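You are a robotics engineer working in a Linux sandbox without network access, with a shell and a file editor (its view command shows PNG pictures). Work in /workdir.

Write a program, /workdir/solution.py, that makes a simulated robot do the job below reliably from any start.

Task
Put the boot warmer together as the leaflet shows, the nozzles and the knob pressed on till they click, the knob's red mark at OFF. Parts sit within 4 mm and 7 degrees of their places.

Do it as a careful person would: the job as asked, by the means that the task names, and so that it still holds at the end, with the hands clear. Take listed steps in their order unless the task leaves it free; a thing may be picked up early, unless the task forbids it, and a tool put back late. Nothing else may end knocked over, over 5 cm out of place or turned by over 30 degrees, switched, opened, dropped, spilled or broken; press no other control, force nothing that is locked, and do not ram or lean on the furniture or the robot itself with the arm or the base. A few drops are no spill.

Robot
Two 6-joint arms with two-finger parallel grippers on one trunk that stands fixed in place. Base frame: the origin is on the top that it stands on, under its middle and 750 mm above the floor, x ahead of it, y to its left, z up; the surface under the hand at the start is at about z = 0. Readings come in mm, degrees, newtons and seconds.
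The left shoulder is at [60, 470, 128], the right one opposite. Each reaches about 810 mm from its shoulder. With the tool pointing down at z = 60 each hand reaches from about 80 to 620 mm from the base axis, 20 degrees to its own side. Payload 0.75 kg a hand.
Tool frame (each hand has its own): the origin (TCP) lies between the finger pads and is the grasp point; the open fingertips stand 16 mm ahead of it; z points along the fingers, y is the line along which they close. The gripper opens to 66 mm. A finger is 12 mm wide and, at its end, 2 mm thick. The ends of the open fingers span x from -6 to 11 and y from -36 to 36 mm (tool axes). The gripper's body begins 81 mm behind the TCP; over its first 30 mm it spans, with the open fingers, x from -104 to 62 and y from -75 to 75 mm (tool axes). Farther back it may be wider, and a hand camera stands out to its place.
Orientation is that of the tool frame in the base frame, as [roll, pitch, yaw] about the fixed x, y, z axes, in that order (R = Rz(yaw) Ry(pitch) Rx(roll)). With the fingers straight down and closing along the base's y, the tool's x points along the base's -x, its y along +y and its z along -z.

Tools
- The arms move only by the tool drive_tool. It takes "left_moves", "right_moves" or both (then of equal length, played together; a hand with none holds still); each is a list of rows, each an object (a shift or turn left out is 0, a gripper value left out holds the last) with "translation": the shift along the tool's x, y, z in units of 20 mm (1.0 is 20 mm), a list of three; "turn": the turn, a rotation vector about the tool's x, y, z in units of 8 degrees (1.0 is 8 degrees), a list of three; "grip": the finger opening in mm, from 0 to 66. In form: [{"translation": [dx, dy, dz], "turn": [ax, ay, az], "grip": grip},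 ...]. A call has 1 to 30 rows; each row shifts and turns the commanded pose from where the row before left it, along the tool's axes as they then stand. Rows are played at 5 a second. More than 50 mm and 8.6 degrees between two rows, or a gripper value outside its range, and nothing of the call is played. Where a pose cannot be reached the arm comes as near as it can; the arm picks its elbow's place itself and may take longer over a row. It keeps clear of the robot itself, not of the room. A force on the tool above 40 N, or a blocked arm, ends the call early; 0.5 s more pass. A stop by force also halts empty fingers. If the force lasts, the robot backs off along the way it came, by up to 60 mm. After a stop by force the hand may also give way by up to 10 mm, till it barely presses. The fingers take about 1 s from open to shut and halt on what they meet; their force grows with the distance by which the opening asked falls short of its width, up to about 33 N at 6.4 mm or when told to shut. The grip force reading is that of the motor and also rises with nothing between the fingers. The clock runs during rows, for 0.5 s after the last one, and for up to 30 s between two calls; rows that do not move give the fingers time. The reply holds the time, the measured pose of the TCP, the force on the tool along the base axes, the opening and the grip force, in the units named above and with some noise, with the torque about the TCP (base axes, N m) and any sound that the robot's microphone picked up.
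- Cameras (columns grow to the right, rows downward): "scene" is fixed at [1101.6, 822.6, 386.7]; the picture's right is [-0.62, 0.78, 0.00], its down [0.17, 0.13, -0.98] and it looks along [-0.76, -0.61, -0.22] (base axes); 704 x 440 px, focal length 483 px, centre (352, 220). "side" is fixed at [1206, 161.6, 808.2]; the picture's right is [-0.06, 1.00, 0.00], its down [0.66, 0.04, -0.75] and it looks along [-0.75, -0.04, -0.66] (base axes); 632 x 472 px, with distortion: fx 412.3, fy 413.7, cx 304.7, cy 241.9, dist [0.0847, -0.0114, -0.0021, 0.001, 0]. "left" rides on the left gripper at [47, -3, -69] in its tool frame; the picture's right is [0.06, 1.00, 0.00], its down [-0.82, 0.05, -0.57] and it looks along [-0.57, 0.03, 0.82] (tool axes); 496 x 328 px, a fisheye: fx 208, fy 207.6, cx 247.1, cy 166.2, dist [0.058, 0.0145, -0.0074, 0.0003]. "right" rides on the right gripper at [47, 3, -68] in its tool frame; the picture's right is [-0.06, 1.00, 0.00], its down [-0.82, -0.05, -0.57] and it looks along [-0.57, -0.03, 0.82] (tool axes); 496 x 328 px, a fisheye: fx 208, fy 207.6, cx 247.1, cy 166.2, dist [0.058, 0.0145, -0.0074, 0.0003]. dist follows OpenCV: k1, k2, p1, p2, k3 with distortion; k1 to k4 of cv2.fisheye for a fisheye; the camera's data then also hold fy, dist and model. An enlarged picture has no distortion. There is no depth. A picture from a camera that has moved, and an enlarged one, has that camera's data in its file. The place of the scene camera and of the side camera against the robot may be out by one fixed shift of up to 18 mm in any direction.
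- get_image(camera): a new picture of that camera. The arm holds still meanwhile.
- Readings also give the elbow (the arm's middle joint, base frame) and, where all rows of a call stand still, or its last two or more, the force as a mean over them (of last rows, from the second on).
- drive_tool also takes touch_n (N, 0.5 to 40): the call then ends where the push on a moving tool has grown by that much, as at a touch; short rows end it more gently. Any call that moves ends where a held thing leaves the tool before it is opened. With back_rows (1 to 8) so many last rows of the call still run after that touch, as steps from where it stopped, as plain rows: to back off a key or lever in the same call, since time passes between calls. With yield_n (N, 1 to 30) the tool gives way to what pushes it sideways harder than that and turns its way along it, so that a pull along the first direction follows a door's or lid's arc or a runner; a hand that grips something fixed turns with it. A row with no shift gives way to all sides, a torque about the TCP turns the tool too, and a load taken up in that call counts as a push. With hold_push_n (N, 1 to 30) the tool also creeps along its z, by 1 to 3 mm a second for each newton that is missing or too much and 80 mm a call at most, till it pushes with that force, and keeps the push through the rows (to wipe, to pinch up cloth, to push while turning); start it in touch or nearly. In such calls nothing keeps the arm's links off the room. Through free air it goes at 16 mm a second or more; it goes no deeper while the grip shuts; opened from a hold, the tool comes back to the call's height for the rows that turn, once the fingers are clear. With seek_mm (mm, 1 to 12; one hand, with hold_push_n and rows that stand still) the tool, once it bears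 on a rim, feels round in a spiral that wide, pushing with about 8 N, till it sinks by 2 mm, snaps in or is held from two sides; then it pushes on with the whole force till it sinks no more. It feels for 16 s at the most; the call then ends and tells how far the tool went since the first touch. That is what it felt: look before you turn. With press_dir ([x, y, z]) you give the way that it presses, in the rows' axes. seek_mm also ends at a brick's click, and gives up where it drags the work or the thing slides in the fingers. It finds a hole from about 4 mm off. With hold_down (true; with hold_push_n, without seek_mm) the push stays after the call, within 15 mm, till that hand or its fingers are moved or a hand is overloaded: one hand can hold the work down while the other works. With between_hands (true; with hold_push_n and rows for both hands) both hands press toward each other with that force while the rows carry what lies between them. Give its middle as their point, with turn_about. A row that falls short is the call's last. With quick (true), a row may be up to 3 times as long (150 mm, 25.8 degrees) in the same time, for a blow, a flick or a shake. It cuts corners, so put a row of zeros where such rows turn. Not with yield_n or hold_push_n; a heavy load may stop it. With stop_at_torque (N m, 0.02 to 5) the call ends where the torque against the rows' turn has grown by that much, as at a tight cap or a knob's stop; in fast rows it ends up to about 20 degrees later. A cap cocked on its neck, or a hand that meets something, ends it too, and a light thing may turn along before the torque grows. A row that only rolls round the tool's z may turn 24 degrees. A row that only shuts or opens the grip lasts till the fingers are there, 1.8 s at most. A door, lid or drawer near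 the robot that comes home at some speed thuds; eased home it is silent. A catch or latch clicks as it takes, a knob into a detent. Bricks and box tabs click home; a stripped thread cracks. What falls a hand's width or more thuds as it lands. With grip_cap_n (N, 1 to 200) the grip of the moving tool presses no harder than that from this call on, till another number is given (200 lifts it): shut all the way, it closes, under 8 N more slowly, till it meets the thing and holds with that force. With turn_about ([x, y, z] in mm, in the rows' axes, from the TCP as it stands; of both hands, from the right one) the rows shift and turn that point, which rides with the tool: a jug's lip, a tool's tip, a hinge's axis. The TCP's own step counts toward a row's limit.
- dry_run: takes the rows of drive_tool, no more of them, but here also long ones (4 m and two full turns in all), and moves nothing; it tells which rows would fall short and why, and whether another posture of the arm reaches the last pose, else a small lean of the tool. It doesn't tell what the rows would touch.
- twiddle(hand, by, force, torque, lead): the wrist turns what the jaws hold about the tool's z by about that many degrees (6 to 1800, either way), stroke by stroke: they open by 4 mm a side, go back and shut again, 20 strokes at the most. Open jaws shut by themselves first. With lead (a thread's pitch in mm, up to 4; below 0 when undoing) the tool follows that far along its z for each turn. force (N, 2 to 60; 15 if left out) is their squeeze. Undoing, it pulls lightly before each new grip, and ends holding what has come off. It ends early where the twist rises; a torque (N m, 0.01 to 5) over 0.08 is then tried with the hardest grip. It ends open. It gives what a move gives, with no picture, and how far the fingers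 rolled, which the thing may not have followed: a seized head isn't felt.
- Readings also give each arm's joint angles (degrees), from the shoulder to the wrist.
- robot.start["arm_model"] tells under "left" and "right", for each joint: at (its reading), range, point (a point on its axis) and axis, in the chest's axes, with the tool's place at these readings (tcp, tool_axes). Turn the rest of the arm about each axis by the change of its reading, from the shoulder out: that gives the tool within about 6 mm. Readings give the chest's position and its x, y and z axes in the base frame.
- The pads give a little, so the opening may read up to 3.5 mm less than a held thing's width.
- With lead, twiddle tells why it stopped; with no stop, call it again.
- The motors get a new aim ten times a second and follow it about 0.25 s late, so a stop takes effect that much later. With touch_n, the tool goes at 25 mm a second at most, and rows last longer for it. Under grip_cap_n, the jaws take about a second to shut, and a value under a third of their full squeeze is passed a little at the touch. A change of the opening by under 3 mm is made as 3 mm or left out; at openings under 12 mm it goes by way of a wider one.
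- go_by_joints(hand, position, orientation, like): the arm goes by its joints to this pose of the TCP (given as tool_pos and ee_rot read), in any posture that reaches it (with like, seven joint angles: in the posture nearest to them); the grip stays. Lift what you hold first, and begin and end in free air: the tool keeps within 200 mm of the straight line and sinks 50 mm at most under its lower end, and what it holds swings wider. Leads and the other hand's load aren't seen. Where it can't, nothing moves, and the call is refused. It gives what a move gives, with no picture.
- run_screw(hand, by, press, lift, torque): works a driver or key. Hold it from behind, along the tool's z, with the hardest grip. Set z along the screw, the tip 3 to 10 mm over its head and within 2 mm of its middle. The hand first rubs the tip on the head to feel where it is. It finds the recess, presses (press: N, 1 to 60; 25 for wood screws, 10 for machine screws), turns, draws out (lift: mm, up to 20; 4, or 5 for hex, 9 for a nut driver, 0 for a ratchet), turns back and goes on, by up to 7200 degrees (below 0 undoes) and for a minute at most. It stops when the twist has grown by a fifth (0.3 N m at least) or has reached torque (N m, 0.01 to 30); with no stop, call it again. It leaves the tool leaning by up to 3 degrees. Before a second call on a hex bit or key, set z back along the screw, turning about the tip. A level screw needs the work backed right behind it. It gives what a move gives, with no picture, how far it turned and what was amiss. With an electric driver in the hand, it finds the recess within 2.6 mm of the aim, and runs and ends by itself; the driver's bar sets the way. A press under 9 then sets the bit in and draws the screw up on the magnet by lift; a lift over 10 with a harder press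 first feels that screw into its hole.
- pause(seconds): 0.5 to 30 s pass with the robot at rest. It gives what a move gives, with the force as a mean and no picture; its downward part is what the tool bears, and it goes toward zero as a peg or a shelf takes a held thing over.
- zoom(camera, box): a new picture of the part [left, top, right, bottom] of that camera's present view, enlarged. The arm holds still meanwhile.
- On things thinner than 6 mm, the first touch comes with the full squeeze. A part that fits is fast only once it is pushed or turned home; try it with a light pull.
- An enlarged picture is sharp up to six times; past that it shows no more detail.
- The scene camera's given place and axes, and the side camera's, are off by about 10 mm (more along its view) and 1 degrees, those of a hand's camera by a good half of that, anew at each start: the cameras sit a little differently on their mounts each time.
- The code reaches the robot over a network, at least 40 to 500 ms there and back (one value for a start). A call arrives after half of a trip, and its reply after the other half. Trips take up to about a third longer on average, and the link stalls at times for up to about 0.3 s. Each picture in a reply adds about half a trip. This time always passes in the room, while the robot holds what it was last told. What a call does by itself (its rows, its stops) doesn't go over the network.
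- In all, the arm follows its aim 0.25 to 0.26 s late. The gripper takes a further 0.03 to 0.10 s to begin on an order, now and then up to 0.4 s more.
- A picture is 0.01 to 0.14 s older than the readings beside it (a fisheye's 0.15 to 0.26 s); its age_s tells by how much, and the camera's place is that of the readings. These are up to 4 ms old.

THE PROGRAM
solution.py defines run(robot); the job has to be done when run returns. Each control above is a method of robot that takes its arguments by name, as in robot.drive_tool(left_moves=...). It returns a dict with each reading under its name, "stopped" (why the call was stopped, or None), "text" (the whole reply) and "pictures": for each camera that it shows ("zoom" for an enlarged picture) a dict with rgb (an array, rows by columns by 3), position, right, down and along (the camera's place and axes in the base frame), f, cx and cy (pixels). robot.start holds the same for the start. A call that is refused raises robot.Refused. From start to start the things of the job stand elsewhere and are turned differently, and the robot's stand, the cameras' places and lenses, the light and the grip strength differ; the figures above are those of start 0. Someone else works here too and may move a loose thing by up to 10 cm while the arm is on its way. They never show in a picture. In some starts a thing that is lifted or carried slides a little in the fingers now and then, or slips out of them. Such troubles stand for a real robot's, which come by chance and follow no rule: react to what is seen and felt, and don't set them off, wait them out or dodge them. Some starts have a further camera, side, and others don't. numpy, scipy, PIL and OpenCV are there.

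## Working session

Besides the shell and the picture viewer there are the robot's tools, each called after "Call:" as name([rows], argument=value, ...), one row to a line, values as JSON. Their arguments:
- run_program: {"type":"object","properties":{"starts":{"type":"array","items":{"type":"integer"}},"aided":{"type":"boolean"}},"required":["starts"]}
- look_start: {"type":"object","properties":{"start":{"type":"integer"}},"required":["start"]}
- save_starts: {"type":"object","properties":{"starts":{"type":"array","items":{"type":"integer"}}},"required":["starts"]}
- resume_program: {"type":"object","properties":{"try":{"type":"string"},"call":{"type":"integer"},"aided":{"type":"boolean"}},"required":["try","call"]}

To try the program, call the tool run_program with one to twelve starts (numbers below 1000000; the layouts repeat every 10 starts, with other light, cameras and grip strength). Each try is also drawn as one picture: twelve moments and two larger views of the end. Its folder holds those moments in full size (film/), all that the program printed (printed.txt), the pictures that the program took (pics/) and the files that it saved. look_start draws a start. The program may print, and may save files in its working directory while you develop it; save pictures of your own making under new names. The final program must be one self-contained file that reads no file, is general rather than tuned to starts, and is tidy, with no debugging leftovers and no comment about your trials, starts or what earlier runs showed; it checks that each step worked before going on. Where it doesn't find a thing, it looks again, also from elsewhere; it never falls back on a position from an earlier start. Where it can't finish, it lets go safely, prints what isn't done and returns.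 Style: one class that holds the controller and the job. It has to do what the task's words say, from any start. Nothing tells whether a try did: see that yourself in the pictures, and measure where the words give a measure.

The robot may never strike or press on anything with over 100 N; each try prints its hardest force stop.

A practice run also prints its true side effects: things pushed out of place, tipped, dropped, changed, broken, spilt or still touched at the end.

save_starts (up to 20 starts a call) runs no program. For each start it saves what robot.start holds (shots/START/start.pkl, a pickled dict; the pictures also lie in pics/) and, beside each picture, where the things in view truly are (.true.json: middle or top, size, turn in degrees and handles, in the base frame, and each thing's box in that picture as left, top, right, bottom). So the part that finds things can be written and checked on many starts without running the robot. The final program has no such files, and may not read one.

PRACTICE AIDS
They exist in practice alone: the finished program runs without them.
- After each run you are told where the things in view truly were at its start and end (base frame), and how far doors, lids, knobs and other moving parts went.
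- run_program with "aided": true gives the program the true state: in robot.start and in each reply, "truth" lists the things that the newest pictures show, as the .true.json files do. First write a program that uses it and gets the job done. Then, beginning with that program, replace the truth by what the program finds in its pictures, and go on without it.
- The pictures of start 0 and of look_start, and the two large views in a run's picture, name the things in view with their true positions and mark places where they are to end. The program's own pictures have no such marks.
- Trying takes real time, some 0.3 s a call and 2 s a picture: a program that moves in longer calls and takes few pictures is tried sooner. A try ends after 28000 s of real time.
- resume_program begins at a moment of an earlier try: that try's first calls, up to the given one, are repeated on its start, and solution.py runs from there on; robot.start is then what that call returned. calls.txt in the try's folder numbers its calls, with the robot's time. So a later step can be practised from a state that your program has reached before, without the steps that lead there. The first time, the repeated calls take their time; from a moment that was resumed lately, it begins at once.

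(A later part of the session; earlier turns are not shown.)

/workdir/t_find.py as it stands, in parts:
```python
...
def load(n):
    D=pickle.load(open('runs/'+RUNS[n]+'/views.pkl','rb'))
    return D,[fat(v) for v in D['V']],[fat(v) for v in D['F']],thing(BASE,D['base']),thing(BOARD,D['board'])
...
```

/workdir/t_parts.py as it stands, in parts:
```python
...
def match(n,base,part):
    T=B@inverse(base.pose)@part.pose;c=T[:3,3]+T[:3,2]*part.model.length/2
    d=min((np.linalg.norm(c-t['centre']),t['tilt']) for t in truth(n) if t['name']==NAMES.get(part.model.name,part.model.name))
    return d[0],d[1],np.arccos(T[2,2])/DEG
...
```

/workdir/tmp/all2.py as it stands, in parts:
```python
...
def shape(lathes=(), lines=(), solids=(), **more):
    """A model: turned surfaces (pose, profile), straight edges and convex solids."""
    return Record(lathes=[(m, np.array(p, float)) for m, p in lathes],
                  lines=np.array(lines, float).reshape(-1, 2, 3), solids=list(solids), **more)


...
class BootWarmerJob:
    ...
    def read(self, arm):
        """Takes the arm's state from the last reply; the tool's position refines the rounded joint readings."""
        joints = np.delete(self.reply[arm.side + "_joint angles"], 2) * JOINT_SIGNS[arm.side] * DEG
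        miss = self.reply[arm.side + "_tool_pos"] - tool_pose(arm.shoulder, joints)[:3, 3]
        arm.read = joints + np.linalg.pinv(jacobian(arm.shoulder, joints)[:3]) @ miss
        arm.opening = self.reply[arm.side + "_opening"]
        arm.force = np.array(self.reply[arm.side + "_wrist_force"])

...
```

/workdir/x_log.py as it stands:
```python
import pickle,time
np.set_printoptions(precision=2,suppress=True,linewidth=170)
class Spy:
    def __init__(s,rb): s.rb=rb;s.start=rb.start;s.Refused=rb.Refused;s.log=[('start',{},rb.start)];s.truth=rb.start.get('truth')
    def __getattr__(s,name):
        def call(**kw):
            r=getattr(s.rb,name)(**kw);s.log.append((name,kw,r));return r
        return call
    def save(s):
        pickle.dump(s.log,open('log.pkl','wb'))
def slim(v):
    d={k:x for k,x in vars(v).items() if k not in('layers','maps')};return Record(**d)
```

```bash
cd /workdir && cat > t_yaw2.py <<'E'
import sys,pickle
d='runs/'+sys.argv[1]
log=pickle.load(open(d+'/log.pkl','rb'));L=open(d+'/dev.txt').read().split('\n')
m=[l for l in L if ' mark ' in l]
k=int(m[0].split()[0]);a=[int(l.split()[0]) for l in L if ' above ' in l and int(l.split()[0])<k][-1]
for i,(n,kw,r) in enumerate(log):
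    if a-3<=i<=k+int(sys.argv[2]):
        for t in r.get('truth') or []:
            if 'knob' in t['name']: print(i,n,{k:v for k,v in t.items() if k in('yaw','middle','center','pos','tilt')},[l[:130] for l in L if l.startswith('%d '%i)][:1])
E
python3 t_yaw2.py 028_start55 17; python3 t_yaw2.py 026_start45 3;  python3 t_yaw2.py 026_start48 3
```

```text
99 zoom {'yaw': 44.0, 'tilt': 0} []
100 zoom {'yaw': 44.0, 'tilt': 0} ['100 255 joint score 0.55 n156 moved [ 0.38 -0.25 -0.26] [ 0.95 -0.53 -0.01] vs seat [ 0.75  0.45 18.41] lean [-1.06  0.07] yaw -0.']
101 drive_tool {'yaw': 44.0, 'tilt': 0} []
102 drive_tool {'yaw': 44.0, 'tilt': 0} ['102 259 above off [-0.28  0.19 15.99] [ 0.31  0.2  -0.27] F [-2.5  4.7 -1.7] op 30.7']
103 drive_tool {'yaw': 44.0, 'tilt': 0} ['103 262 entry off [ 0.75 -0.27  1.26] [ 0.15 -0.57  0.02] F [ 1.1 -1.3  4.6] op 30.7 ']
104 drive_tool {'yaw': 44.0, 'tilt': 0} []
105 drive_tool {'yaw': 44.0, 'tilt': 0} ['105 265 push 3 off [ 0.   -0.05  1.32] [ 0.14 -0.49 -0.1 ] F [ 2.7 -3.3  5.4] op 30.7 ']
106 drive_tool {'yaw': 44.0, 'tilt': 1} ['106 266 push 7 off [ 0.01 -0.05  1.35] [-0.04 -0.43  0.  ] F [0.  1.4 6.4] op 30.7 ']
107 drive_tool {'yaw': 45.0, 'tilt': 1} ['107 268 push 11 off [0.01 0.04 1.76] [-0.04 -0.33  0.11] F [-1.2  1.4  8.4] op 30.7 ']
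108 drive_tool {'yaw': 45.0, 'tilt': 1} []
109 drive_tool {'yaw': 44.0, 'tilt': 1} ['109 270 push 3 off [0.21 0.15 1.65] [ 0.04 -0.42 -0.03] F [ 2.2 -4.4  5.9] op 30.7 ']
110 drive_tool {'yaw': 44.0, 'tilt': 1} ['110 271 push 7 off [0.11 0.25 1.68] [-0.14 -0.41  0.02] F [ 1.9 -3.2  7.5] op 30.7 ']
111 drive_tool {'yaw': 45.0, 'tilt': 1} ['111 272 push 11 off [0.11 0.25 1.68] [-0.21 -0.39  0.22] F [ 2.8 -4.5 10.4] op 30.7 ']
112 drive_tool {'yaw': 44.0, 'tilt': 1} ['112 273 push 15 off [0.02 0.23 1.67] [-0.04 -0.25  0.07] F [ 0.2 -2.1 14.8] op 30.7 ']
113 drive_tool {'yaw': 45.0, 'tilt': 1} ['113 275 push 18 off [-0.09  0.23  1.58] [-0.16 -0.27  0.2 ] F [ 2.1 -3.8 19.2] op 30.7 ']
114 drive_tool {'yaw': 44.0, 'tilt': 0} ['114 276 push 22 off [-0.19  0.03  0.85] [ 0.02 -0.18  0.18] F [-0.4  1.9 19.4] op 30.7 ']
115 drive_tool {'yaw': 42.0, 'tilt': 0} ['115 277 push 26 off [-1.3   0.12 -5.47] [0.38 0.4  0.01] F [ 1.1 -1.1 19.8] op 30.2 ']
116 drive_tool {'yaw': 41.0, 'tilt': 0} []
117 drive_tool {'yaw': 41.0, 'tilt': 0} []
118 drive_tool {'yaw': 41.0, 'tilt': 0} []
119 zoom {'yaw': 41.0, 'tilt': 0} ['119 282 seated score 0.76 n109 moved [-0.32  1.04  1.66] [-0.15  1.08  0.  ] vs seat [ 1.1  -0.32  1.65] lean [-0.64 -0.87] yaw -0']
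120 drive_tool {'yaw': 41.0, 'tilt': 0} []
121 zoom {'yaw': 41.0, 'tilt': 0} ['121 286 pick score 0.74 n146 moved [-0.25  0.57  1.92] [ 0.82  0.71 -0.  ] #11']
122 drive_tool {'yaw': 41.0, 'tilt': 0} []
123 drive_tool {'yaw': 41.0, 'tilt': 0} []
124 drive_tool {'yaw': 41.0, 'tilt': 0} []
125 drive_tool {'yaw': 41.0, 'tilt': 0} []
126 drive_tool {'yaw': 41.0, 'tilt': 0} []
127 drive_tool {'yaw': 41.0, 'tilt': 0} []
128 drive_tool {'yaw': 40.0, 'tilt': 0} []
129 drive_tool {'yaw': 40.0, 'tilt': 0} ['129 300 push 3 off [ 1.36 -0.43  2.5 ] [-0.38 -0.47  0.22] F [-1.1  0.9  1.4] op 0.0 ']
130 drive_tool {'yaw': 40.0, 'tilt': 0} ['130 301 push 7 off [ 1.06 -0.05  1.98] [-0.26 -0.36  0.22] F [0.4 0.  6.3] op 0.0 ']
131 drive_tool {'yaw': 40.0, 'tilt': 0} ['131 302 push 11 off [ 1.16 -0.05  1.77] [-0.25 -0.36  0.23] F [-2.   1.4 10.3] op 0.0 ']
132 drive_tool {'yaw': 40.0, 'tilt': 0} ['132 303 push 14 off [ 1.37 -0.24  1.68] [-0.3  -0.41  0.23] F [-1.8  1.4 16.8] op 0.0 ']
133 drive_tool {'yaw': 40.0, 'tilt': 0} ['133 304 push 18 off [0.95 0.13 1.65] [-0.14 -0.26  0.23] F [-2.4  2.6 18.1] op 0.0 ']
134 drive_tool {'yaw': 40.0, 'tilt': 0} ['134 306 push 22 off [1.05 0.03 0.75] [-0.1  -0.27  0.14] F [-1.2  1.3 23.9] op 0.0 heard: snap']
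135 drive_tool {'yaw': 40.0, 'tilt': 0} []
136 drive_tool {'yaw': 40.0, 'tilt': 0} ['136 309 plan short tube m-1.2 at [345. 138.  62.] right seat tilt45 z58 b0 sk0 op52 q[ 73.  50.  52. -40.  49.  62.]']
121 drive_tool {'yaw': 49.0, 'tilt': 1} []
122 drive_tool {'yaw': 49.0, 'tilt': 1} []
123 drive_tool {'yaw': 49.0, 'tilt': 1} []
124 drive_tool {'yaw': 49.0, 'tilt': 2} ['124 326 above off [ 0.71 -1.48 17.47] [-0.43 -0.12 -0.05] F [ 2.3 -2.  -0.1] op 30.9']
125 drive_tool {'yaw': 48.0, 'tilt': 1} ['125 329 entry off [ 0.73 -0.34  1.67] [ 0.22 -0.53 -0.26] F [-0.6  0.4  3.6] op 30.9 ']
126 drive_tool {'yaw': 49.0, 'tilt': 1} []
127 drive_tool {'yaw': 48.0, 'tilt': 1} ['127 332 push 3 off [ 0.15 -0.32  1.69] [-0.1  -0.25 -0.19] F [ 1.9 -3.3  6.3] op 30.9 ']
128 drive_tool {'yaw': 49.0, 'tilt': 1} ['128 333 push 7 off [0.05 0.36 1.88] [-0.09 -0.13  0.07] F [ 2.3 -2.3  6.9] op 30.9 ']
129 drive_tool {'yaw': 49.0, 'tilt': 1} []
130 drive_tool {'yaw': 49.0, 'tilt': 1} ['130 336 push 3 off [0.05 0.26 1.98] [-0.18 -0.15  0.13] F [ 1.2 -1.2  3.1] op 30.9 ']
131 drive_tool {'yaw': 49.0, 'tilt': 1} ['131 337 push 7 off [0.06 0.25 2.  ] [-0.12 -0.07  0.02] F [-0.4  2.6  5.2] op 30.9 ']
132 drive_tool {'yaw': 49.0, 'tilt': 1} ['132 338 push 11 off [0.06 0.45 1.78] [-0.06 -0.03  0.08] F [0.2 1.2 8.4] op 30.9 ']
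133 drive_tool {'yaw': 49.0, 'tilt': 1} ['133 340 push 15 off [0.06 0.45 1.68] [-0.14 -0.04  0.25] F [-0.9  0.7 14.5] op 30.9 ']
134 drive_tool {'yaw': 49.0, 'tilt': 0} ['134 341 push 18 off [0.25 0.08 0.19] [-0.3  -0.13  0.3 ] F [ 1.7 -2.5 22.3] op 30.9 heard: snap']
135 drive_tool {'yaw': 49.0, 'tilt': 0} []
136 drive_tool {'yaw': 49.0, 'tilt': 0} []
137 drive_tool {'yaw': 49.0, 'tilt': 0} []
138 zoom {'yaw': 49.0, 'tilt': 0} ['138 346 seated score 0.74 n110 moved [-2.08  2.07  0.52] [-0.28  0.63 -0.  ] vs seat [2.98 0.14 0.51] lean [-0.24 -0.64] yaw -0.0 ']
139 drive_tool {'yaw': 49.0, 'tilt': 0} []
140 drive_tool {'yaw': 49.0, 'tilt': 0} []
141 drive_tool {'yaw': 49.0, 'tilt': 0} []
195 zoom {'yaw': 50.0, 'tilt': 1} ['195 587 joint score 0.63 n188 moved [-0.11  1.93 -1.  ] [ 2.05  0.05 -0.  ] vs seat [-0.29  1.36 18.07] lean [-0.31  0.03] yaw 0.4']
196 drive_tool {'yaw': 49.0, 'tilt': 1} []
197 drive_tool {'yaw': 49.0, 'tilt': 1} []
198 drive_tool {'yaw': 49.0, 'tilt': 1} ['198 594 above off [ 0.13 -0.16 16.66] [ 0.18 -0.17 -0.15] F [-3.6 -3.  -1.7] op 31.0']
199 drive_tool {'yaw': 49.0, 'tilt': 1} ['199 597 entry off [-0.26  0.17  1.73] [ 0.2  -0.16 -0.16] F [-0.4 -0.3  0.4] op 31.0 ']
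200 drive_tool {'yaw': 49.0, 'tilt': 1} []
201 drive_tool {'yaw': 49.0, 'tilt': 1} ['201 600 push 3 off [ 0.2  -0.32  3.04] [-0.04 -0.22 -0.04] F [-3.6 -1.1  0.8] op 31.0 ']
202 drive_tool {'yaw': 49.0, 'tilt': 1} ['202 602 push 7 off [ 0.2  -0.21  1.76] [-0.13 -0.29 -0.07] F [2.1 1.  6. ] op 31.0 ']
203 drive_tool {'yaw': 50.0, 'tilt': 1} []
204 drive_tool {'yaw': 49.0, 'tilt': 1} ['204 605 push 3 off [ 0.27 -0.21  1.73] [ 0.12 -0.23 -0.12] F [-3.7 -1.3  2.2] op 31.0 ']
205 drive_tool {'yaw': 49.0, 'tilt': 1} ['205 606 push 7 off [ 0.09 -0.32  1.83] [-0.03 -0.04 -0.21] F [-2.6  0.   1.6] op 31.0 ']
206 drive_tool {'yaw': 49.0, 'tilt': 1} ['206 608 push 11 off [ 0.27 -0.31  1.35] [ 0.09 -0.29 -0.3 ] F [ 4.1  4.8 13.5] op 31.0 ']
207 drive_tool {'yaw': 49.0, 'tilt': 1} ['207 609 push 15 off [ 0.07 -0.41  1.45] [ 0.08 -0.28 -0.3 ] F [-2.7 -0.8 12.4] op 31.0 ']
208 drive_tool {'yaw': 49.0, 'tilt': 0} ['208 610 push 18 off [ 0.3  -0.11  0.33] [-0.15 -0.09 -0.04] F [-4.1 -1.6 15.6] op 31.0 heard: snap']
209 drive_tool {'yaw': 49.0, 'tilt': 0} []
210 drive_tool {'yaw': 49.0, 'tilt': 0} []
211 drive_tool {'yaw': 49.0, 'tilt': 0} []
212 zoom {'yaw': 49.0, 'tilt': 0} ['212 616 seated score 0.61 n109 moved [ 0.82 -0.49  3.6 ] [-0.75 -0.12 -0.  ] vs seat [-1.07 -0.13  3.59] lean [ 0.62 -0.45] yaw 0.']
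213 drive_tool {'yaw': 49.0, 'tilt': 0} []
214 drive_tool {'yaw': 49.0, 'tilt': 0} []
215 drive_tool {'yaw': 49.0, 'tilt': 0} []
```

```bash
cd /workdir && cat ov.py; grep -n " hand \| joint \| hold \| seated \| mark " runs/026_start45/dev.txt | head -12 | cut -c1-200; grep -n " hand \| joint \| hold \| seated \| mark " runs/026_start48/dev.txt | sed -n 1,30p | cut -c1-200; cat t_mark2.py; cat x_dev.py; cat replay.py
```

```text
import sys,cv2,numpy as np,glob
d=glob.glob('/workdir/runs/'+sys.argv[1]+'*')[0];H=int(sys.argv[2]);ims=[]
for n in sys.argv[3:]:
    i=cv2.imread(d+'/n%03d.jpg'%int(n));ims.append(cv2.resize(i,(int(i.shape[1]*H/i.shape[0]),H),interpolation=cv2.INTER_AREA))
rows=[[]]
for i in ims:
    if sum(x.shape[1] for x in rows[-1])+i.shape[1]>1800: rows.append([])
    rows[-1].append(i)
rows=[np.hstack(r) for r in rows];W=max(r.shape[1] for r in rows)
cv2.imwrite('/workdir/tmp/a.jpg',np.vstack([np.pad(r,((0,0),(0,W-r.shape[1]),(0,0))) for r in rows]))
23:103 284 hold score 0.82 n120 moved [ 0.47 -0.55  0.12] [-0.67  0.08  0.25] #2
24:107 305 hold score 0.84 n61 moved [-1.06 -0.9   0.6 ] [-0.1  -0.66 -0.36] #3
25:107 305 hand score 0.54 n169 vs seat [-2.2   2.02 22.56] lean [0.54 0.75] yaw -0.0 #4
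26:109 305 joint score 0.53 n164 moved [ 0.58 -0.42 -0.31] [ 1.83 -0.16  0.03] vs seat [-2.7   1.66 22.27] lean [-0.65  2.15] yaw -0.0 #5
27:116 315 hold score 0.82 n61 moved [ 0.07  0.31 -0.09] [-0.13  0.29  0.13] #7
28:116 315 hand score 0.55 n137 vs seat [-0.85 -0.31 20.18] lean [ 1.11 -1.76] yaw -0.2 #8
29:118 315 joint score 0.57 n166 moved [ 0.6  -0.25 -0.37] [ 2.   -0.39 -0.  ] vs seat [-1.25 -0.84 19.81] lean [-0.04 -0.08] yaw -0.2 #9
39:138 346 seated score 0.74 n110 moved [-2.08  2.07  0.52] [-0.28  0.63 -0.  ] vs seat [2.98 0.14 0.51] lean [-0.24 -0.64] yaw -0.0 #11
40:138 346 mark 1.6833108722732057
92:237 740 hold score 0.64 n202 moved [ 0.16 -1.2  -0.46] [ 0.27 -2.08 -0.32] #14
94:240 754 hold score 0.54 n203 moved [-0.85 -0.56 -0.15] [-0.62  1.23  0.15] #15
104:259 806 hold score 0.75 n143 moved [-1.27 -0.55  0.29] [-0.15 -0.1  -0.02] #17
9:75 226 hold score 0.69 n112 moved [-0.35  0.01 -0.27] [-0.01  0.3   0.1 ] #1
29:118 392 hold score 0.80 n147 moved [ 0.28 -0.22 -0.1 ] [0.87 0.48 0.31] #3
31:122 417 hold score 0.81 n149 moved [-0.27 -0.49  1.1 ] [-0.65 -0.26 -0.41] #4
41:142 467 hold score 0.82 n73 moved [-1.   -0.03 -0.68] [-1.14 -0.75  0.15] #6
43:144 474 hold score 0.68 n73 moved [-0.23  0.25  0.11] [ 0.18 -0.04  0.14] #7
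53:161 507 hold score 0.67 n71 moved [-0.31 -0.32 -0.86] [-0.2  -0.07 -0.5 ] #9
55:164 523 hold score 0.76 n73 moved [ 0.65 -0.61 -0.08] [-0.42  0.27  0.25] #10
65:180 559 hold score 0.62 n124 moved [-0.77  0.15 -0.25] [ 0.52 -0.09  0.16] #12
66:184 575 hold score 0.76 n67 moved [-0.05 -1.25  0.54] [ 0.08 -0.02  0.07] #13
67:184 575 hand score 0.60 n185 vs seat [-0.15  3.27 18.69] lean [-0.29 -0.8 ] yaw 0.7 #14
68:186 575 joint score 0.59 n187 moved [-0.11  1.79 -0.76] [ 1.54 -0.04 -0.02] vs seat [ 1.36  1.89 17.89] lean [-1.35  0.32] yaw 0.7 #15
69:193 587 hold score 0.74 n69 moved [-0.07  0.32 -0.07] [ 0.19 -0.04  0.01] #18
70:193 587 hand score 0.60 n192 vs seat [-1.96  2.87 19.15] lean [ 1.18 -1.39] yaw 0.4 #19
71:195 587 joint score 0.63 n188 moved [-0.11  1.93 -1.  ] [ 2.05  0.05 -0.  ] vs seat [-0.29  1.36 18.07] lean [-0.31  0.03] yaw 0.4 #20
81:212 616 seated score 0.61 n109 moved [ 0.82 -0.49  3.6 ] [-0.75 -0.12 -0.  ] vs seat [-1.07 -0.13  3.59] lean [ 0.62 -0.45] yaw 0.0 #23
82:212 616 mark 1.8189494609542805
90:227 657 hold score 0.67 n147 moved [-0.07 -0.47  1.1 ] [ 0.21 -0.47  0.01] #25
91:230 665 hold score 0.75 n133 moved [ 0.18 -1.1  -0.08] [0.12 0.11 0.04] #26
92:230 665 hand score 0.58 n303 vs seat [-1.91 -2.43 39.81] lean [ 0.31 -0.21] #27
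93:232 665 joint score 0.63 n404 moved [ 0.22 -0.42 -0.2 ] [ 0.24  0.13 -0.  ] vs seat [-1.99 -2.65 39.61] lean [ 0.23 -0.47] #28
94:239 677 hold score 0.77 n137 moved [0.04 0.24 0.22] [ 0.07 -0.06  0.  ] #31
95:239 677 hand score 0.57 n312 vs seat [-0.12 -0.44 30.88] lean [-0.1   0.18] #32
96:241 677 joint score 0.61 n487 moved [ 0.16 -0.33 -0.13] [0.19 0.08 0.  ] vs seat [-0.18 -0.62 30.75] lean [-0.17 -0.01] #33
101:255 704 seated score 0.72 n257 moved [ 0.76 -0.04  0.2 ] [ 0.14 -0.34  0.  ] vs seat [ 0.82 -0.7   0.19] lean [-0.34  0.15] #36
120:294 854 hold score 0.70 n150 moved [-0.13 -0.37 -0.59] [ 0.01 -0.51  0.97] #39
135:321 957 hold score 0.65 n137 moved [2.79 0.56 0.4 ] [-1.16  0.74  0.82] #41
153:367 1117 hold score 0.62 n193 moved [-0.36 -0.8  -0.78] [ 0.44 -1.41  0.74] #43
171:399 1232 hold score 0.67 n190 moved [-0.12  0.02  0.1 ] [-0.55  0.17  0.23] #45
172:403 1245 hold score 0.69 n177 moved [-0.16 -0.73  1.39] [ 0.18 -0.9  -0.27] #46
173:403 1245 hand score 0.55 n192 vs seat [-3.13 -4.55 38.99] lean [-0.14  0.45] #47
from replay import *
from __main__ import *
D=pickle.load(open('/workdir/tmp/marks.pkl','rb'));import re
tys={}
for d in D:
    v=d['view']
    if not v.arm or d['tag']=='joint': continue
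    w=make_view(dict(rgb=v.rgb,f=v.f,cx=v.centre[0]+.5,cy=v.centre[1]+.5,right=v.pose[:3,0],down=v.pose[:3,1],along=v.pose[:3,2],position=v.pose[:3,3]),np.eye(4),v.blockers)
    o=[]
    for dz in(-0.4,0,0.3,0.6,0.9):
        part=thing(KNOB,d['pose']@shift(dz*UP));a,e=mark_angle([w],part,[]);x=(part.pose@pose(about(2,a)))[:3,:3];b=d['base'][:3,:3].T@x[:,0]
        o.append(np.arctan2(b[1],b[0])/DEG)
    ray=unit(v.pose[:3,3]-part.pose[:3,3]-20*part.pose[:3,2])
    print(d['run'][-2:],d['tag'],'t%.2f'%np.linalg.norm(np.cross(ray,x[:,1])),np.round(o,1))
def draw(v,things,others=(),s=1,col=(255,0,255),im=None):
    if im is None: im=cv2.resize(v.rgb[:,:,::-1],None,fx=s,fy=s,interpolation=cv2.INTER_CUBIC)
    X,u,n=visible_edges(v,things,others,6)
    for a in (u+0.5)*s-0.5: cv2.circle(im,(int(round(a[0]*8)),int(round(a[1]*8))),5,col,-1,cv2.LINE_AA,3)
    return im
class Dev(BootWarmerJob):
    count=0;first=0
    def say(self,*a):
        print(len(self.robot.log)-1+self.first,'%.0f'%self.reply['t'],*a,file=self.out,flush=True)
    def note(self,tag,views=(),part=None,fit=None,seat=None,**k):
        o=''
        if fit: o+=' score %.2f n%d'%(fit.score,fit.count)
        if fit and tag in('pick','hold','joint','seated'):
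            c=middle_of(part);o+=' moved %s %s'%(carry(fit.motion,[c])[0]-c,turn_of(fit.motion[:3,:3])/DEG)
        if seat:
            r=inverse(seat_pose(seat))@part.pose;o+=' vs seat %s lean %s'%(r[:3,3],r[:2,2]/DEG)+(' yaw %.1f'%(np.arctan2(r[1,0],r[0,0])/DEG) if part.model is KNOB else '')
        if 'goal' in k:
            a=k['arm'];g=gap(k['goal']@k['grasp'],self.tool(a)@k['grasp']);o+=' off %s %s F %s op %.1f'%(g[:3],g[3:]/DEG,a.force,a.opening)
        if 'told' in k: o+=' '+' | '.join(l for l in k['told'].split('\n') if any(w in l for w in('sound','click','hear','micro')))
        if 'way' in k:
            w=k['way'];o+=' %s m%.1f at %s%s'%(w.part.model.name,w.merit,middle_of(w.part).round(),'' if standing(w.part) else 'L')
            if np.isfinite(w.merit):
                h=w.holds[0];o+=' %s %s tilt%.0f%s z%.0f b%.0f sk%.0f op%.0f q%s'%(w.arm.side,'seat' if w.seat else 'PINCH',np.arccos(-h[2,2])/DEG,' flip' if h[2,0]>0 else '',aim_of(h)[2],np.linalg.norm(h[:3,3]-aim_of(h)),np.arcsin(abs(h[2,1]))/DEG,w.opening,(posture(w.arm.shoulder,w.part.pose@h)/DEG).round())
        if 'text' in k: o+=' '+str(k['text'])
        if views: o+=' #%d'%self.count
        for v in views:
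            im=draw(v,[part],self.solids_but(part,*[a.held for a in self.arms],*[p for p in self.parts if p.model is part.model and np.linalg.norm(middle_of(p)-middle_of(part))<30]))
            if seat: im=draw(v,[seat.host],solids_of([part]),col=(0,255,255),im=im)
            cv2.putText(im,'%d %s'%(self.count,tag),(4,20),0,0.7,(0,0,255),2)
            cv2.imwrite('n%03d.jpg'%self.count,im);self.count+=1
        self.say(tag+o)
    def survey(self):
        super().survey();self.say([(p.model.name[:5],round(float(p.merit),2)) for p in self.parts],list(self.fixed))
    def advance(self,model):
        self.keep('s%d.pkl'%(len(self.robot.log)-1+self.first));super().advance(model)
    def keep(self,name):
        st={k:v for k,v in vars(self).items() if k not in('robot','reply','out','sightings','survey')};st['sightings']=[]
        pickle.dump(st,open(name,'wb'))
    @classmethod
    def resumed(cls,rb,path,n=None):
        j=cls.__new__(cls);j.robot=rb;j.reply=rb.start;j.out=open('dev.txt','w');j.restore(path)
        if n is not None: j.lenses=pickle.load(open('/workdir/shots/%d/start.pkl'%n,'rb'))['pictures']
        return j
    def restore(self,path):
        st=pickle.load(open(path,'rb'));models={m.name:m for m in KIT+(BASE,BOARD,LEAFLET)}
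        self.__dict__.update(st)
        for t in self.furniture()+self.parts: t.model=models[t.model.name]
        self.first=int(''.join(c for c in path.split('/')[-1] if c.isdigit()))
# usage: from replay import *;  j=at('022_start16',526) ; j.reply=reply(k)
import glob,json,pickle,cv2,numpy as np,sys,os
src=''.join(open(f).read() for f in sorted(glob.glob('/workdir/src/*.py')))+'\n'+open('/workdir/x_log.py').read()+'\n'+open('/workdir/x_dev.py').read()
import __main__
exec(compile(src,'all','exec'),__main__.__dict__)
class Fake:
    class Refused(Exception): pass
    def __init__(s,run,k):
        s.d=glob.glob('/workdir/runs/'+run+'*')[0];s.full=pickle.load(open(s.d+'/log.pkl','rb'));s.k=k;s.start=s.full[k][2];s.log=[0]
        s.files=sorted(glob.glob(s.d+'/pics/*_zoom.png'),key=lambda f:int(f.split('/')[-1].split('_')[0]));s.z=[i for i,l in enumerate(s.full) if l[0]=='zoom'];assert len(s.z)==len(s.files),(len(s.z),len(s.files))
    def next(s,name):
        s.k+=1;s.log.append(0);n,kw,r=s.full[s.k];assert n==name,(s.k,n,name)
        if n=='zoom':
            f=s.files[s.z.index(s.k)];p=json.load(open(f[:-3]+'json'));p['rgb']=cv2.imread(f)[:,:,::-1];r=dict(r,pictures={'zoom':p})
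        return r
    def zoom(s,**k): return s.next('zoom')
    def drive_tool(s,**k): return s.next('drive_tool')
def at(run,k):
    rb=Fake(run,k);os.makedirs('/workdir/tmp/rp',exist_ok=True);os.chdir('/workdir/tmp/rp')
    last=next(l[2] for l in rb.full[k::-1] if l[0]!='zoom');rb.start=last
    j=__main__.Dev.resumed(rb,rb.d+'/s%d.pkl'%k);j.out=sys.stdout;return j
```

```bash
cd /workdir && python3 - <<'E'
import cv2,numpy as np
ims=[]
for r,n in (('026_start45',7),('026_start45',11),('026_start48',18),('026_start48',23),('028_start55',6),('028_start55',10)):
    i=cv2.imread('runs/%s/n%03d.jpg'%(r,n));print(i.shape);ims.append(cv2.resize(i,(int(i.shape[1]*560/i.shape[0]),560)))
rows=[np.hstack(ims[k:k+3]) for k in (0,3)];W=max(r.shape[1] for r in rows)
cv2.imwrite('tmp/a.jpg',np.vstack([np.pad(r,((0,0),(0,W-r.shape[1]),(0,0))) for r in rows]))
E
```

```text
(496, 496, 3)
(496, 496, 3)
(496, 496, 3)
(496, 496, 3)
(496, 496, 3)
(496, 496, 3)
```

View /workdir/tmp/a.jpg

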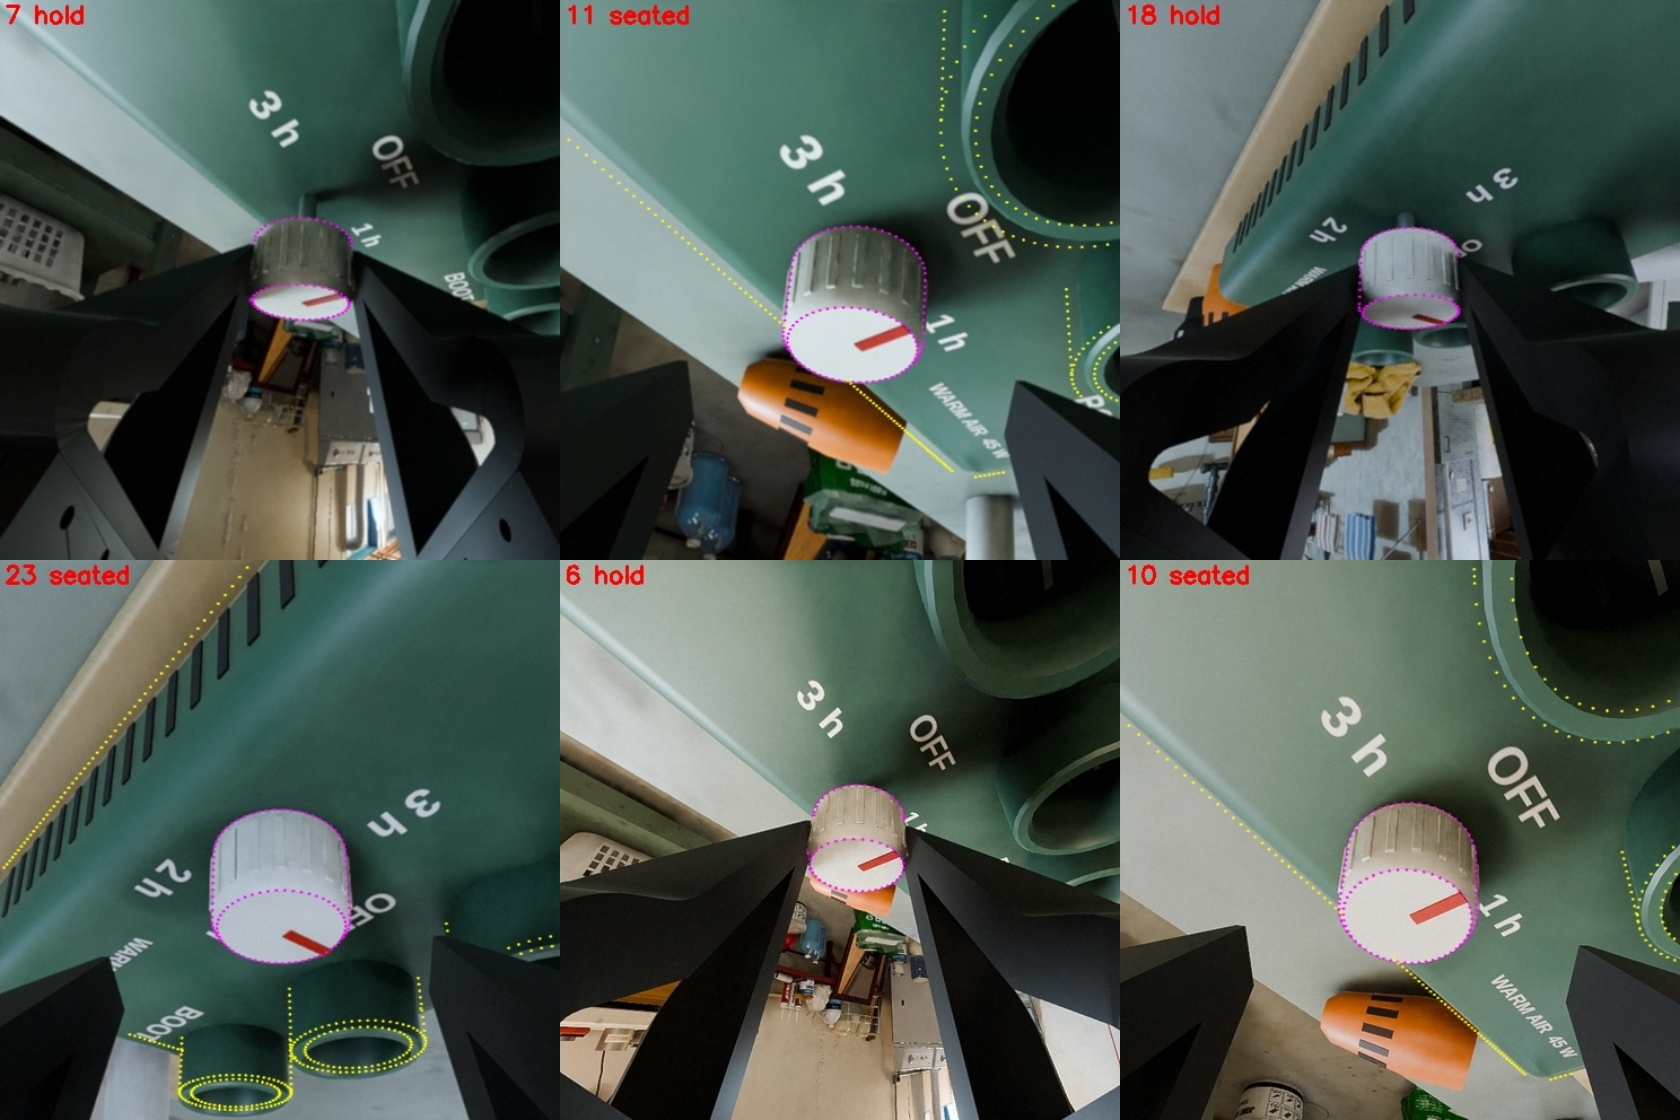

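```bash
cd /workdir && cat > t_kp.py <<'E'
import glob,re
for d in sorted(glob.glob('runs/02[1-9]*')):
    try: L=open(d+'/dev.txt').read().split('\n')
    except: continue
    seqs=[];cur=None;name=None
    for l in L:
        m=re.match(r'\d+ \d+ plan (\S+)',l)
        if m: name=m.group(1)
        if ' entry ' in l or ' pick ' in l: cur=[name+('*' if ' pick ' in l else '')];seqs.append(cur)
        m=re.match(r'\d+ \d+ push (\d+) off \[\s*(\S+)\s+(\S+)\s+([-\d.e]+)\s*\]',l)
        if m and cur is not None and int(m.group(1))>10: cur.append('%s:%.1f%s'%(m.group(1),float(m.group(4)),'!' if 'snap' in l else ''))
    print(d[5:],' | '.join(s[0][0]+s[0][-1].replace('b','').replace('n','').replace('t','')+' '+' '.join(s[1:][-4:]) for s in seqs if len(s)>1 and s[0].startswith('knob')))
E
python3 t_kp.py; sed -i "s/s\[0\].startswith('knob')/not s[0].startswith('knob')/; s/s\[1:\]\[-4:\]/s[1:][-2:]/" t_kp.py; python3 t_kp.py | cut -c1-200
```

```text
021_start3 k 11:1.1 15:1.0 18:0.7 22:-1.4!
021_start6 k 11:0.9 15:0.8 18:0.8 22:-0.2!
021_start7 k 11:0.9 15:0.5 18:0.6 22:-0.3!
022_start16 k 11:1.6 15:0.2!
022_start5 k 11:1.9 15:0.9 18:0.1!
022_start7 k 11:0.5 15:0.4 18:-0.5!
023_start20 k 18:0.9 22:0.8 26:0.3 30:-7.0!
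023_start21 k 18:1.3 22:0.1 26:-0.3 30:-5.4 | k* 11:1.0 14:0.6 18:0.2 22:-0.4!
023_start24 k 11:1.5 15:1.3 18:1.1 22:0.2!
023_start26 k 11:1.1 15:1.0 18:0.8 22:-0.1!
023_start28 k 15:0.5 18:0.4 22:0.1 26:-1.3!
023_start29 k 11:0.9 15:0.9 18:-0.3!
024_start30 
024_start31 
024_start34 
024_start35 
024_start38 
025_start22 k 11:0.8 15:0.5 18:-0.7!
025_start33 k 11:1.4 15:1.2 18:-0.1!
025_start36 
025_start39 k 11:0.4 15:-0.6!
025_start40 k 11:0.4 15:-0.7!
026_start36 k 11:0.5 15:-0.7!
026_start41 
026_start45 k 11:1.8 15:1.7 18:0.2!
026_start47 k 11:1.0 15:0.8 18:-0.3!
026_start48 k 11:1.4 15:1.4 18:0.3!
027_start49 k 11:1.2 15:1.0 18:0.8 22:-1.8!
027_start50 k 11:1.3 11:1.2 15:1.0 18:-0.0!
027_start51 k 11:1.1 15:1.0 18:1.2 22:0.1!
027_start53 k 11:1.0 11:1.1 15:0.9 18:-0.0!
028_start50 k 11:1.4 15:0.9 18:0.5 22:-1.7!
028_start55 k 15:1.7 18:1.6 22:0.8 26:-5.5 | k* 11:1.8 14:1.7 18:1.6 22:0.8!
028_start56 k 11:1.3 11:1.2 15:1.1 18:0.2!
028_start57 k 11:0.8 11:0.9 15:-0.5!
028_start58 k 11:1.7 11:1.7 15:1.6 18:0.6!
021_start3 m 18:3.8 22:-0.7! | m 15:4.1 18:-0.7! | b 22:0.9 26:-0.4! | b 15:3.6 18:-0.1!
021_start6 m 18:3.5 22:-0.1! | m 15:4.0 18:0.1! | b 15:4.5 18:0.1!
021_start7 m 18:3.8 22:0.3! | m 15:3.8 18:-0.2! | b 18:3.5 22:-0.0!
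022_start16 m 18:3.7 22:-0.1! | m 18:4.0 22:-0.1! | b 22:2.6 26:-0.0! | b 26:9.9 30:9.8
022_start5 m 15:2.8 18:-0.2! | m 15:4.3 18:0.3! | b 15:4.9 18:1.9! | b 15:4.2 18:0.3!
022_start7 m 18:1.1 22:-0.3! | m 15:4.1 18:0.3! | b 18:4.4 22:0.1! | b 15:3.4 18:0.1!
023_start20 m 11:5.1 15:0.6!
023_start21 m 15:3.6 18:-0.1! | m 15:2.7 18:0.2! | b 15:3.9 18:0.4! | b 18:3.4 22:1.0!
023_start24 m 11:4.4 15:0.5! | m 18:3.9 22:-0.1! | b 18:2.3 22:-0.1! | b 18:3.4 22:-0.5!
023_start26 
023_start28 m 18:3.2 22:-0.8! | m 22:3.9 26:-0.1! | b 18:2.9 22:0.4! | b 18:4.1 22:0.4!
023_start29 m 15:4.7 18:0.2! | m 15:3.9 18:-0.1! | b 18:3.0 22:0.2!
024_start30 
024_start31 
024_start34 
024_start35 
024_start38 
025_start22 m 18:1.1 22:0.2! | m 15:4.0 18:-0.1! | b 15:4.1 18:0.1! | b 22:3.4 26:-0.2!
025_start33 m 18:3.4 22:-0.2! | m 15:3.7 18:-0.6! | b 15:4.0 18:0.2! | b 18:4.0 22:0.1!
025_start36 
025_start39 m 22:3.2 26:-0.5! | m 18:1.9 22:1.0! | b 22:3.5 26:0.0! | b 22:3.9 26:0.1!
025_start40 m 18:3.9 22:-1.3! | m 15:4.2 18:-0.6! | b 18:3.9 22:0.7! | b 15:4.0 18:0.4!
026_start36 m 18:3.6 22:-0.2! | m 15:4.0 18:0.1! | b 18:4.2 22:0.1! | b 18:4.8 22:0.4!
026_start41 
026_start45 
026_start47 m 18:3.6 22:-0.2! | m 18:3.1 22:-0.9! | b 15:4.5 18:0.3! | b 15:2.1 18:-0.4!
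026_start48 m 15:4.0 18:0.1! | m 15:4.2 18:0.2! | b 15:3.5 18:-0.2! | b 18:3.0 22:0.1!
027_start49 m 18:3.9 22:0.0! | m 15:4.6 18:0.8! | b 22:3.3 26:0.1! | b 18:3.3 22:0.3!
027_start50 
027_start51 m 15:3.6 18:-0.3! | m 18:3.2 22:-0.8! | b 15:4.0 18:0.1! | b 15:3.5 18:-0.3!
027_start53 m 18:3.7 22:-0.5! | m 18:3.8 22:-0.3! | b 18:4.0 22:-0.1! | b 26:3.4 30:-0.8!
028_start50 m 18:3.9 22:0.5!
028_start55 
028_start56 m 22:-0.3 26:-3.0! | m 18:4.3 22:0.6! | b 15:3.2 18:-1.0! | b 18:4.0 22:0.1!
028_start57 m 18:3.4 22:-0.0! | m 18:3.2 22:-0.6! | b 22:3.8 26:-0.2! | b 18:4.7 22:0.5!
028_start58 m 18:3.9 22:-0.3! | m 15:3.7 18:-0.0! | b 18:3.5 22:0.1! | b 11:4.0 15:0.1!
```

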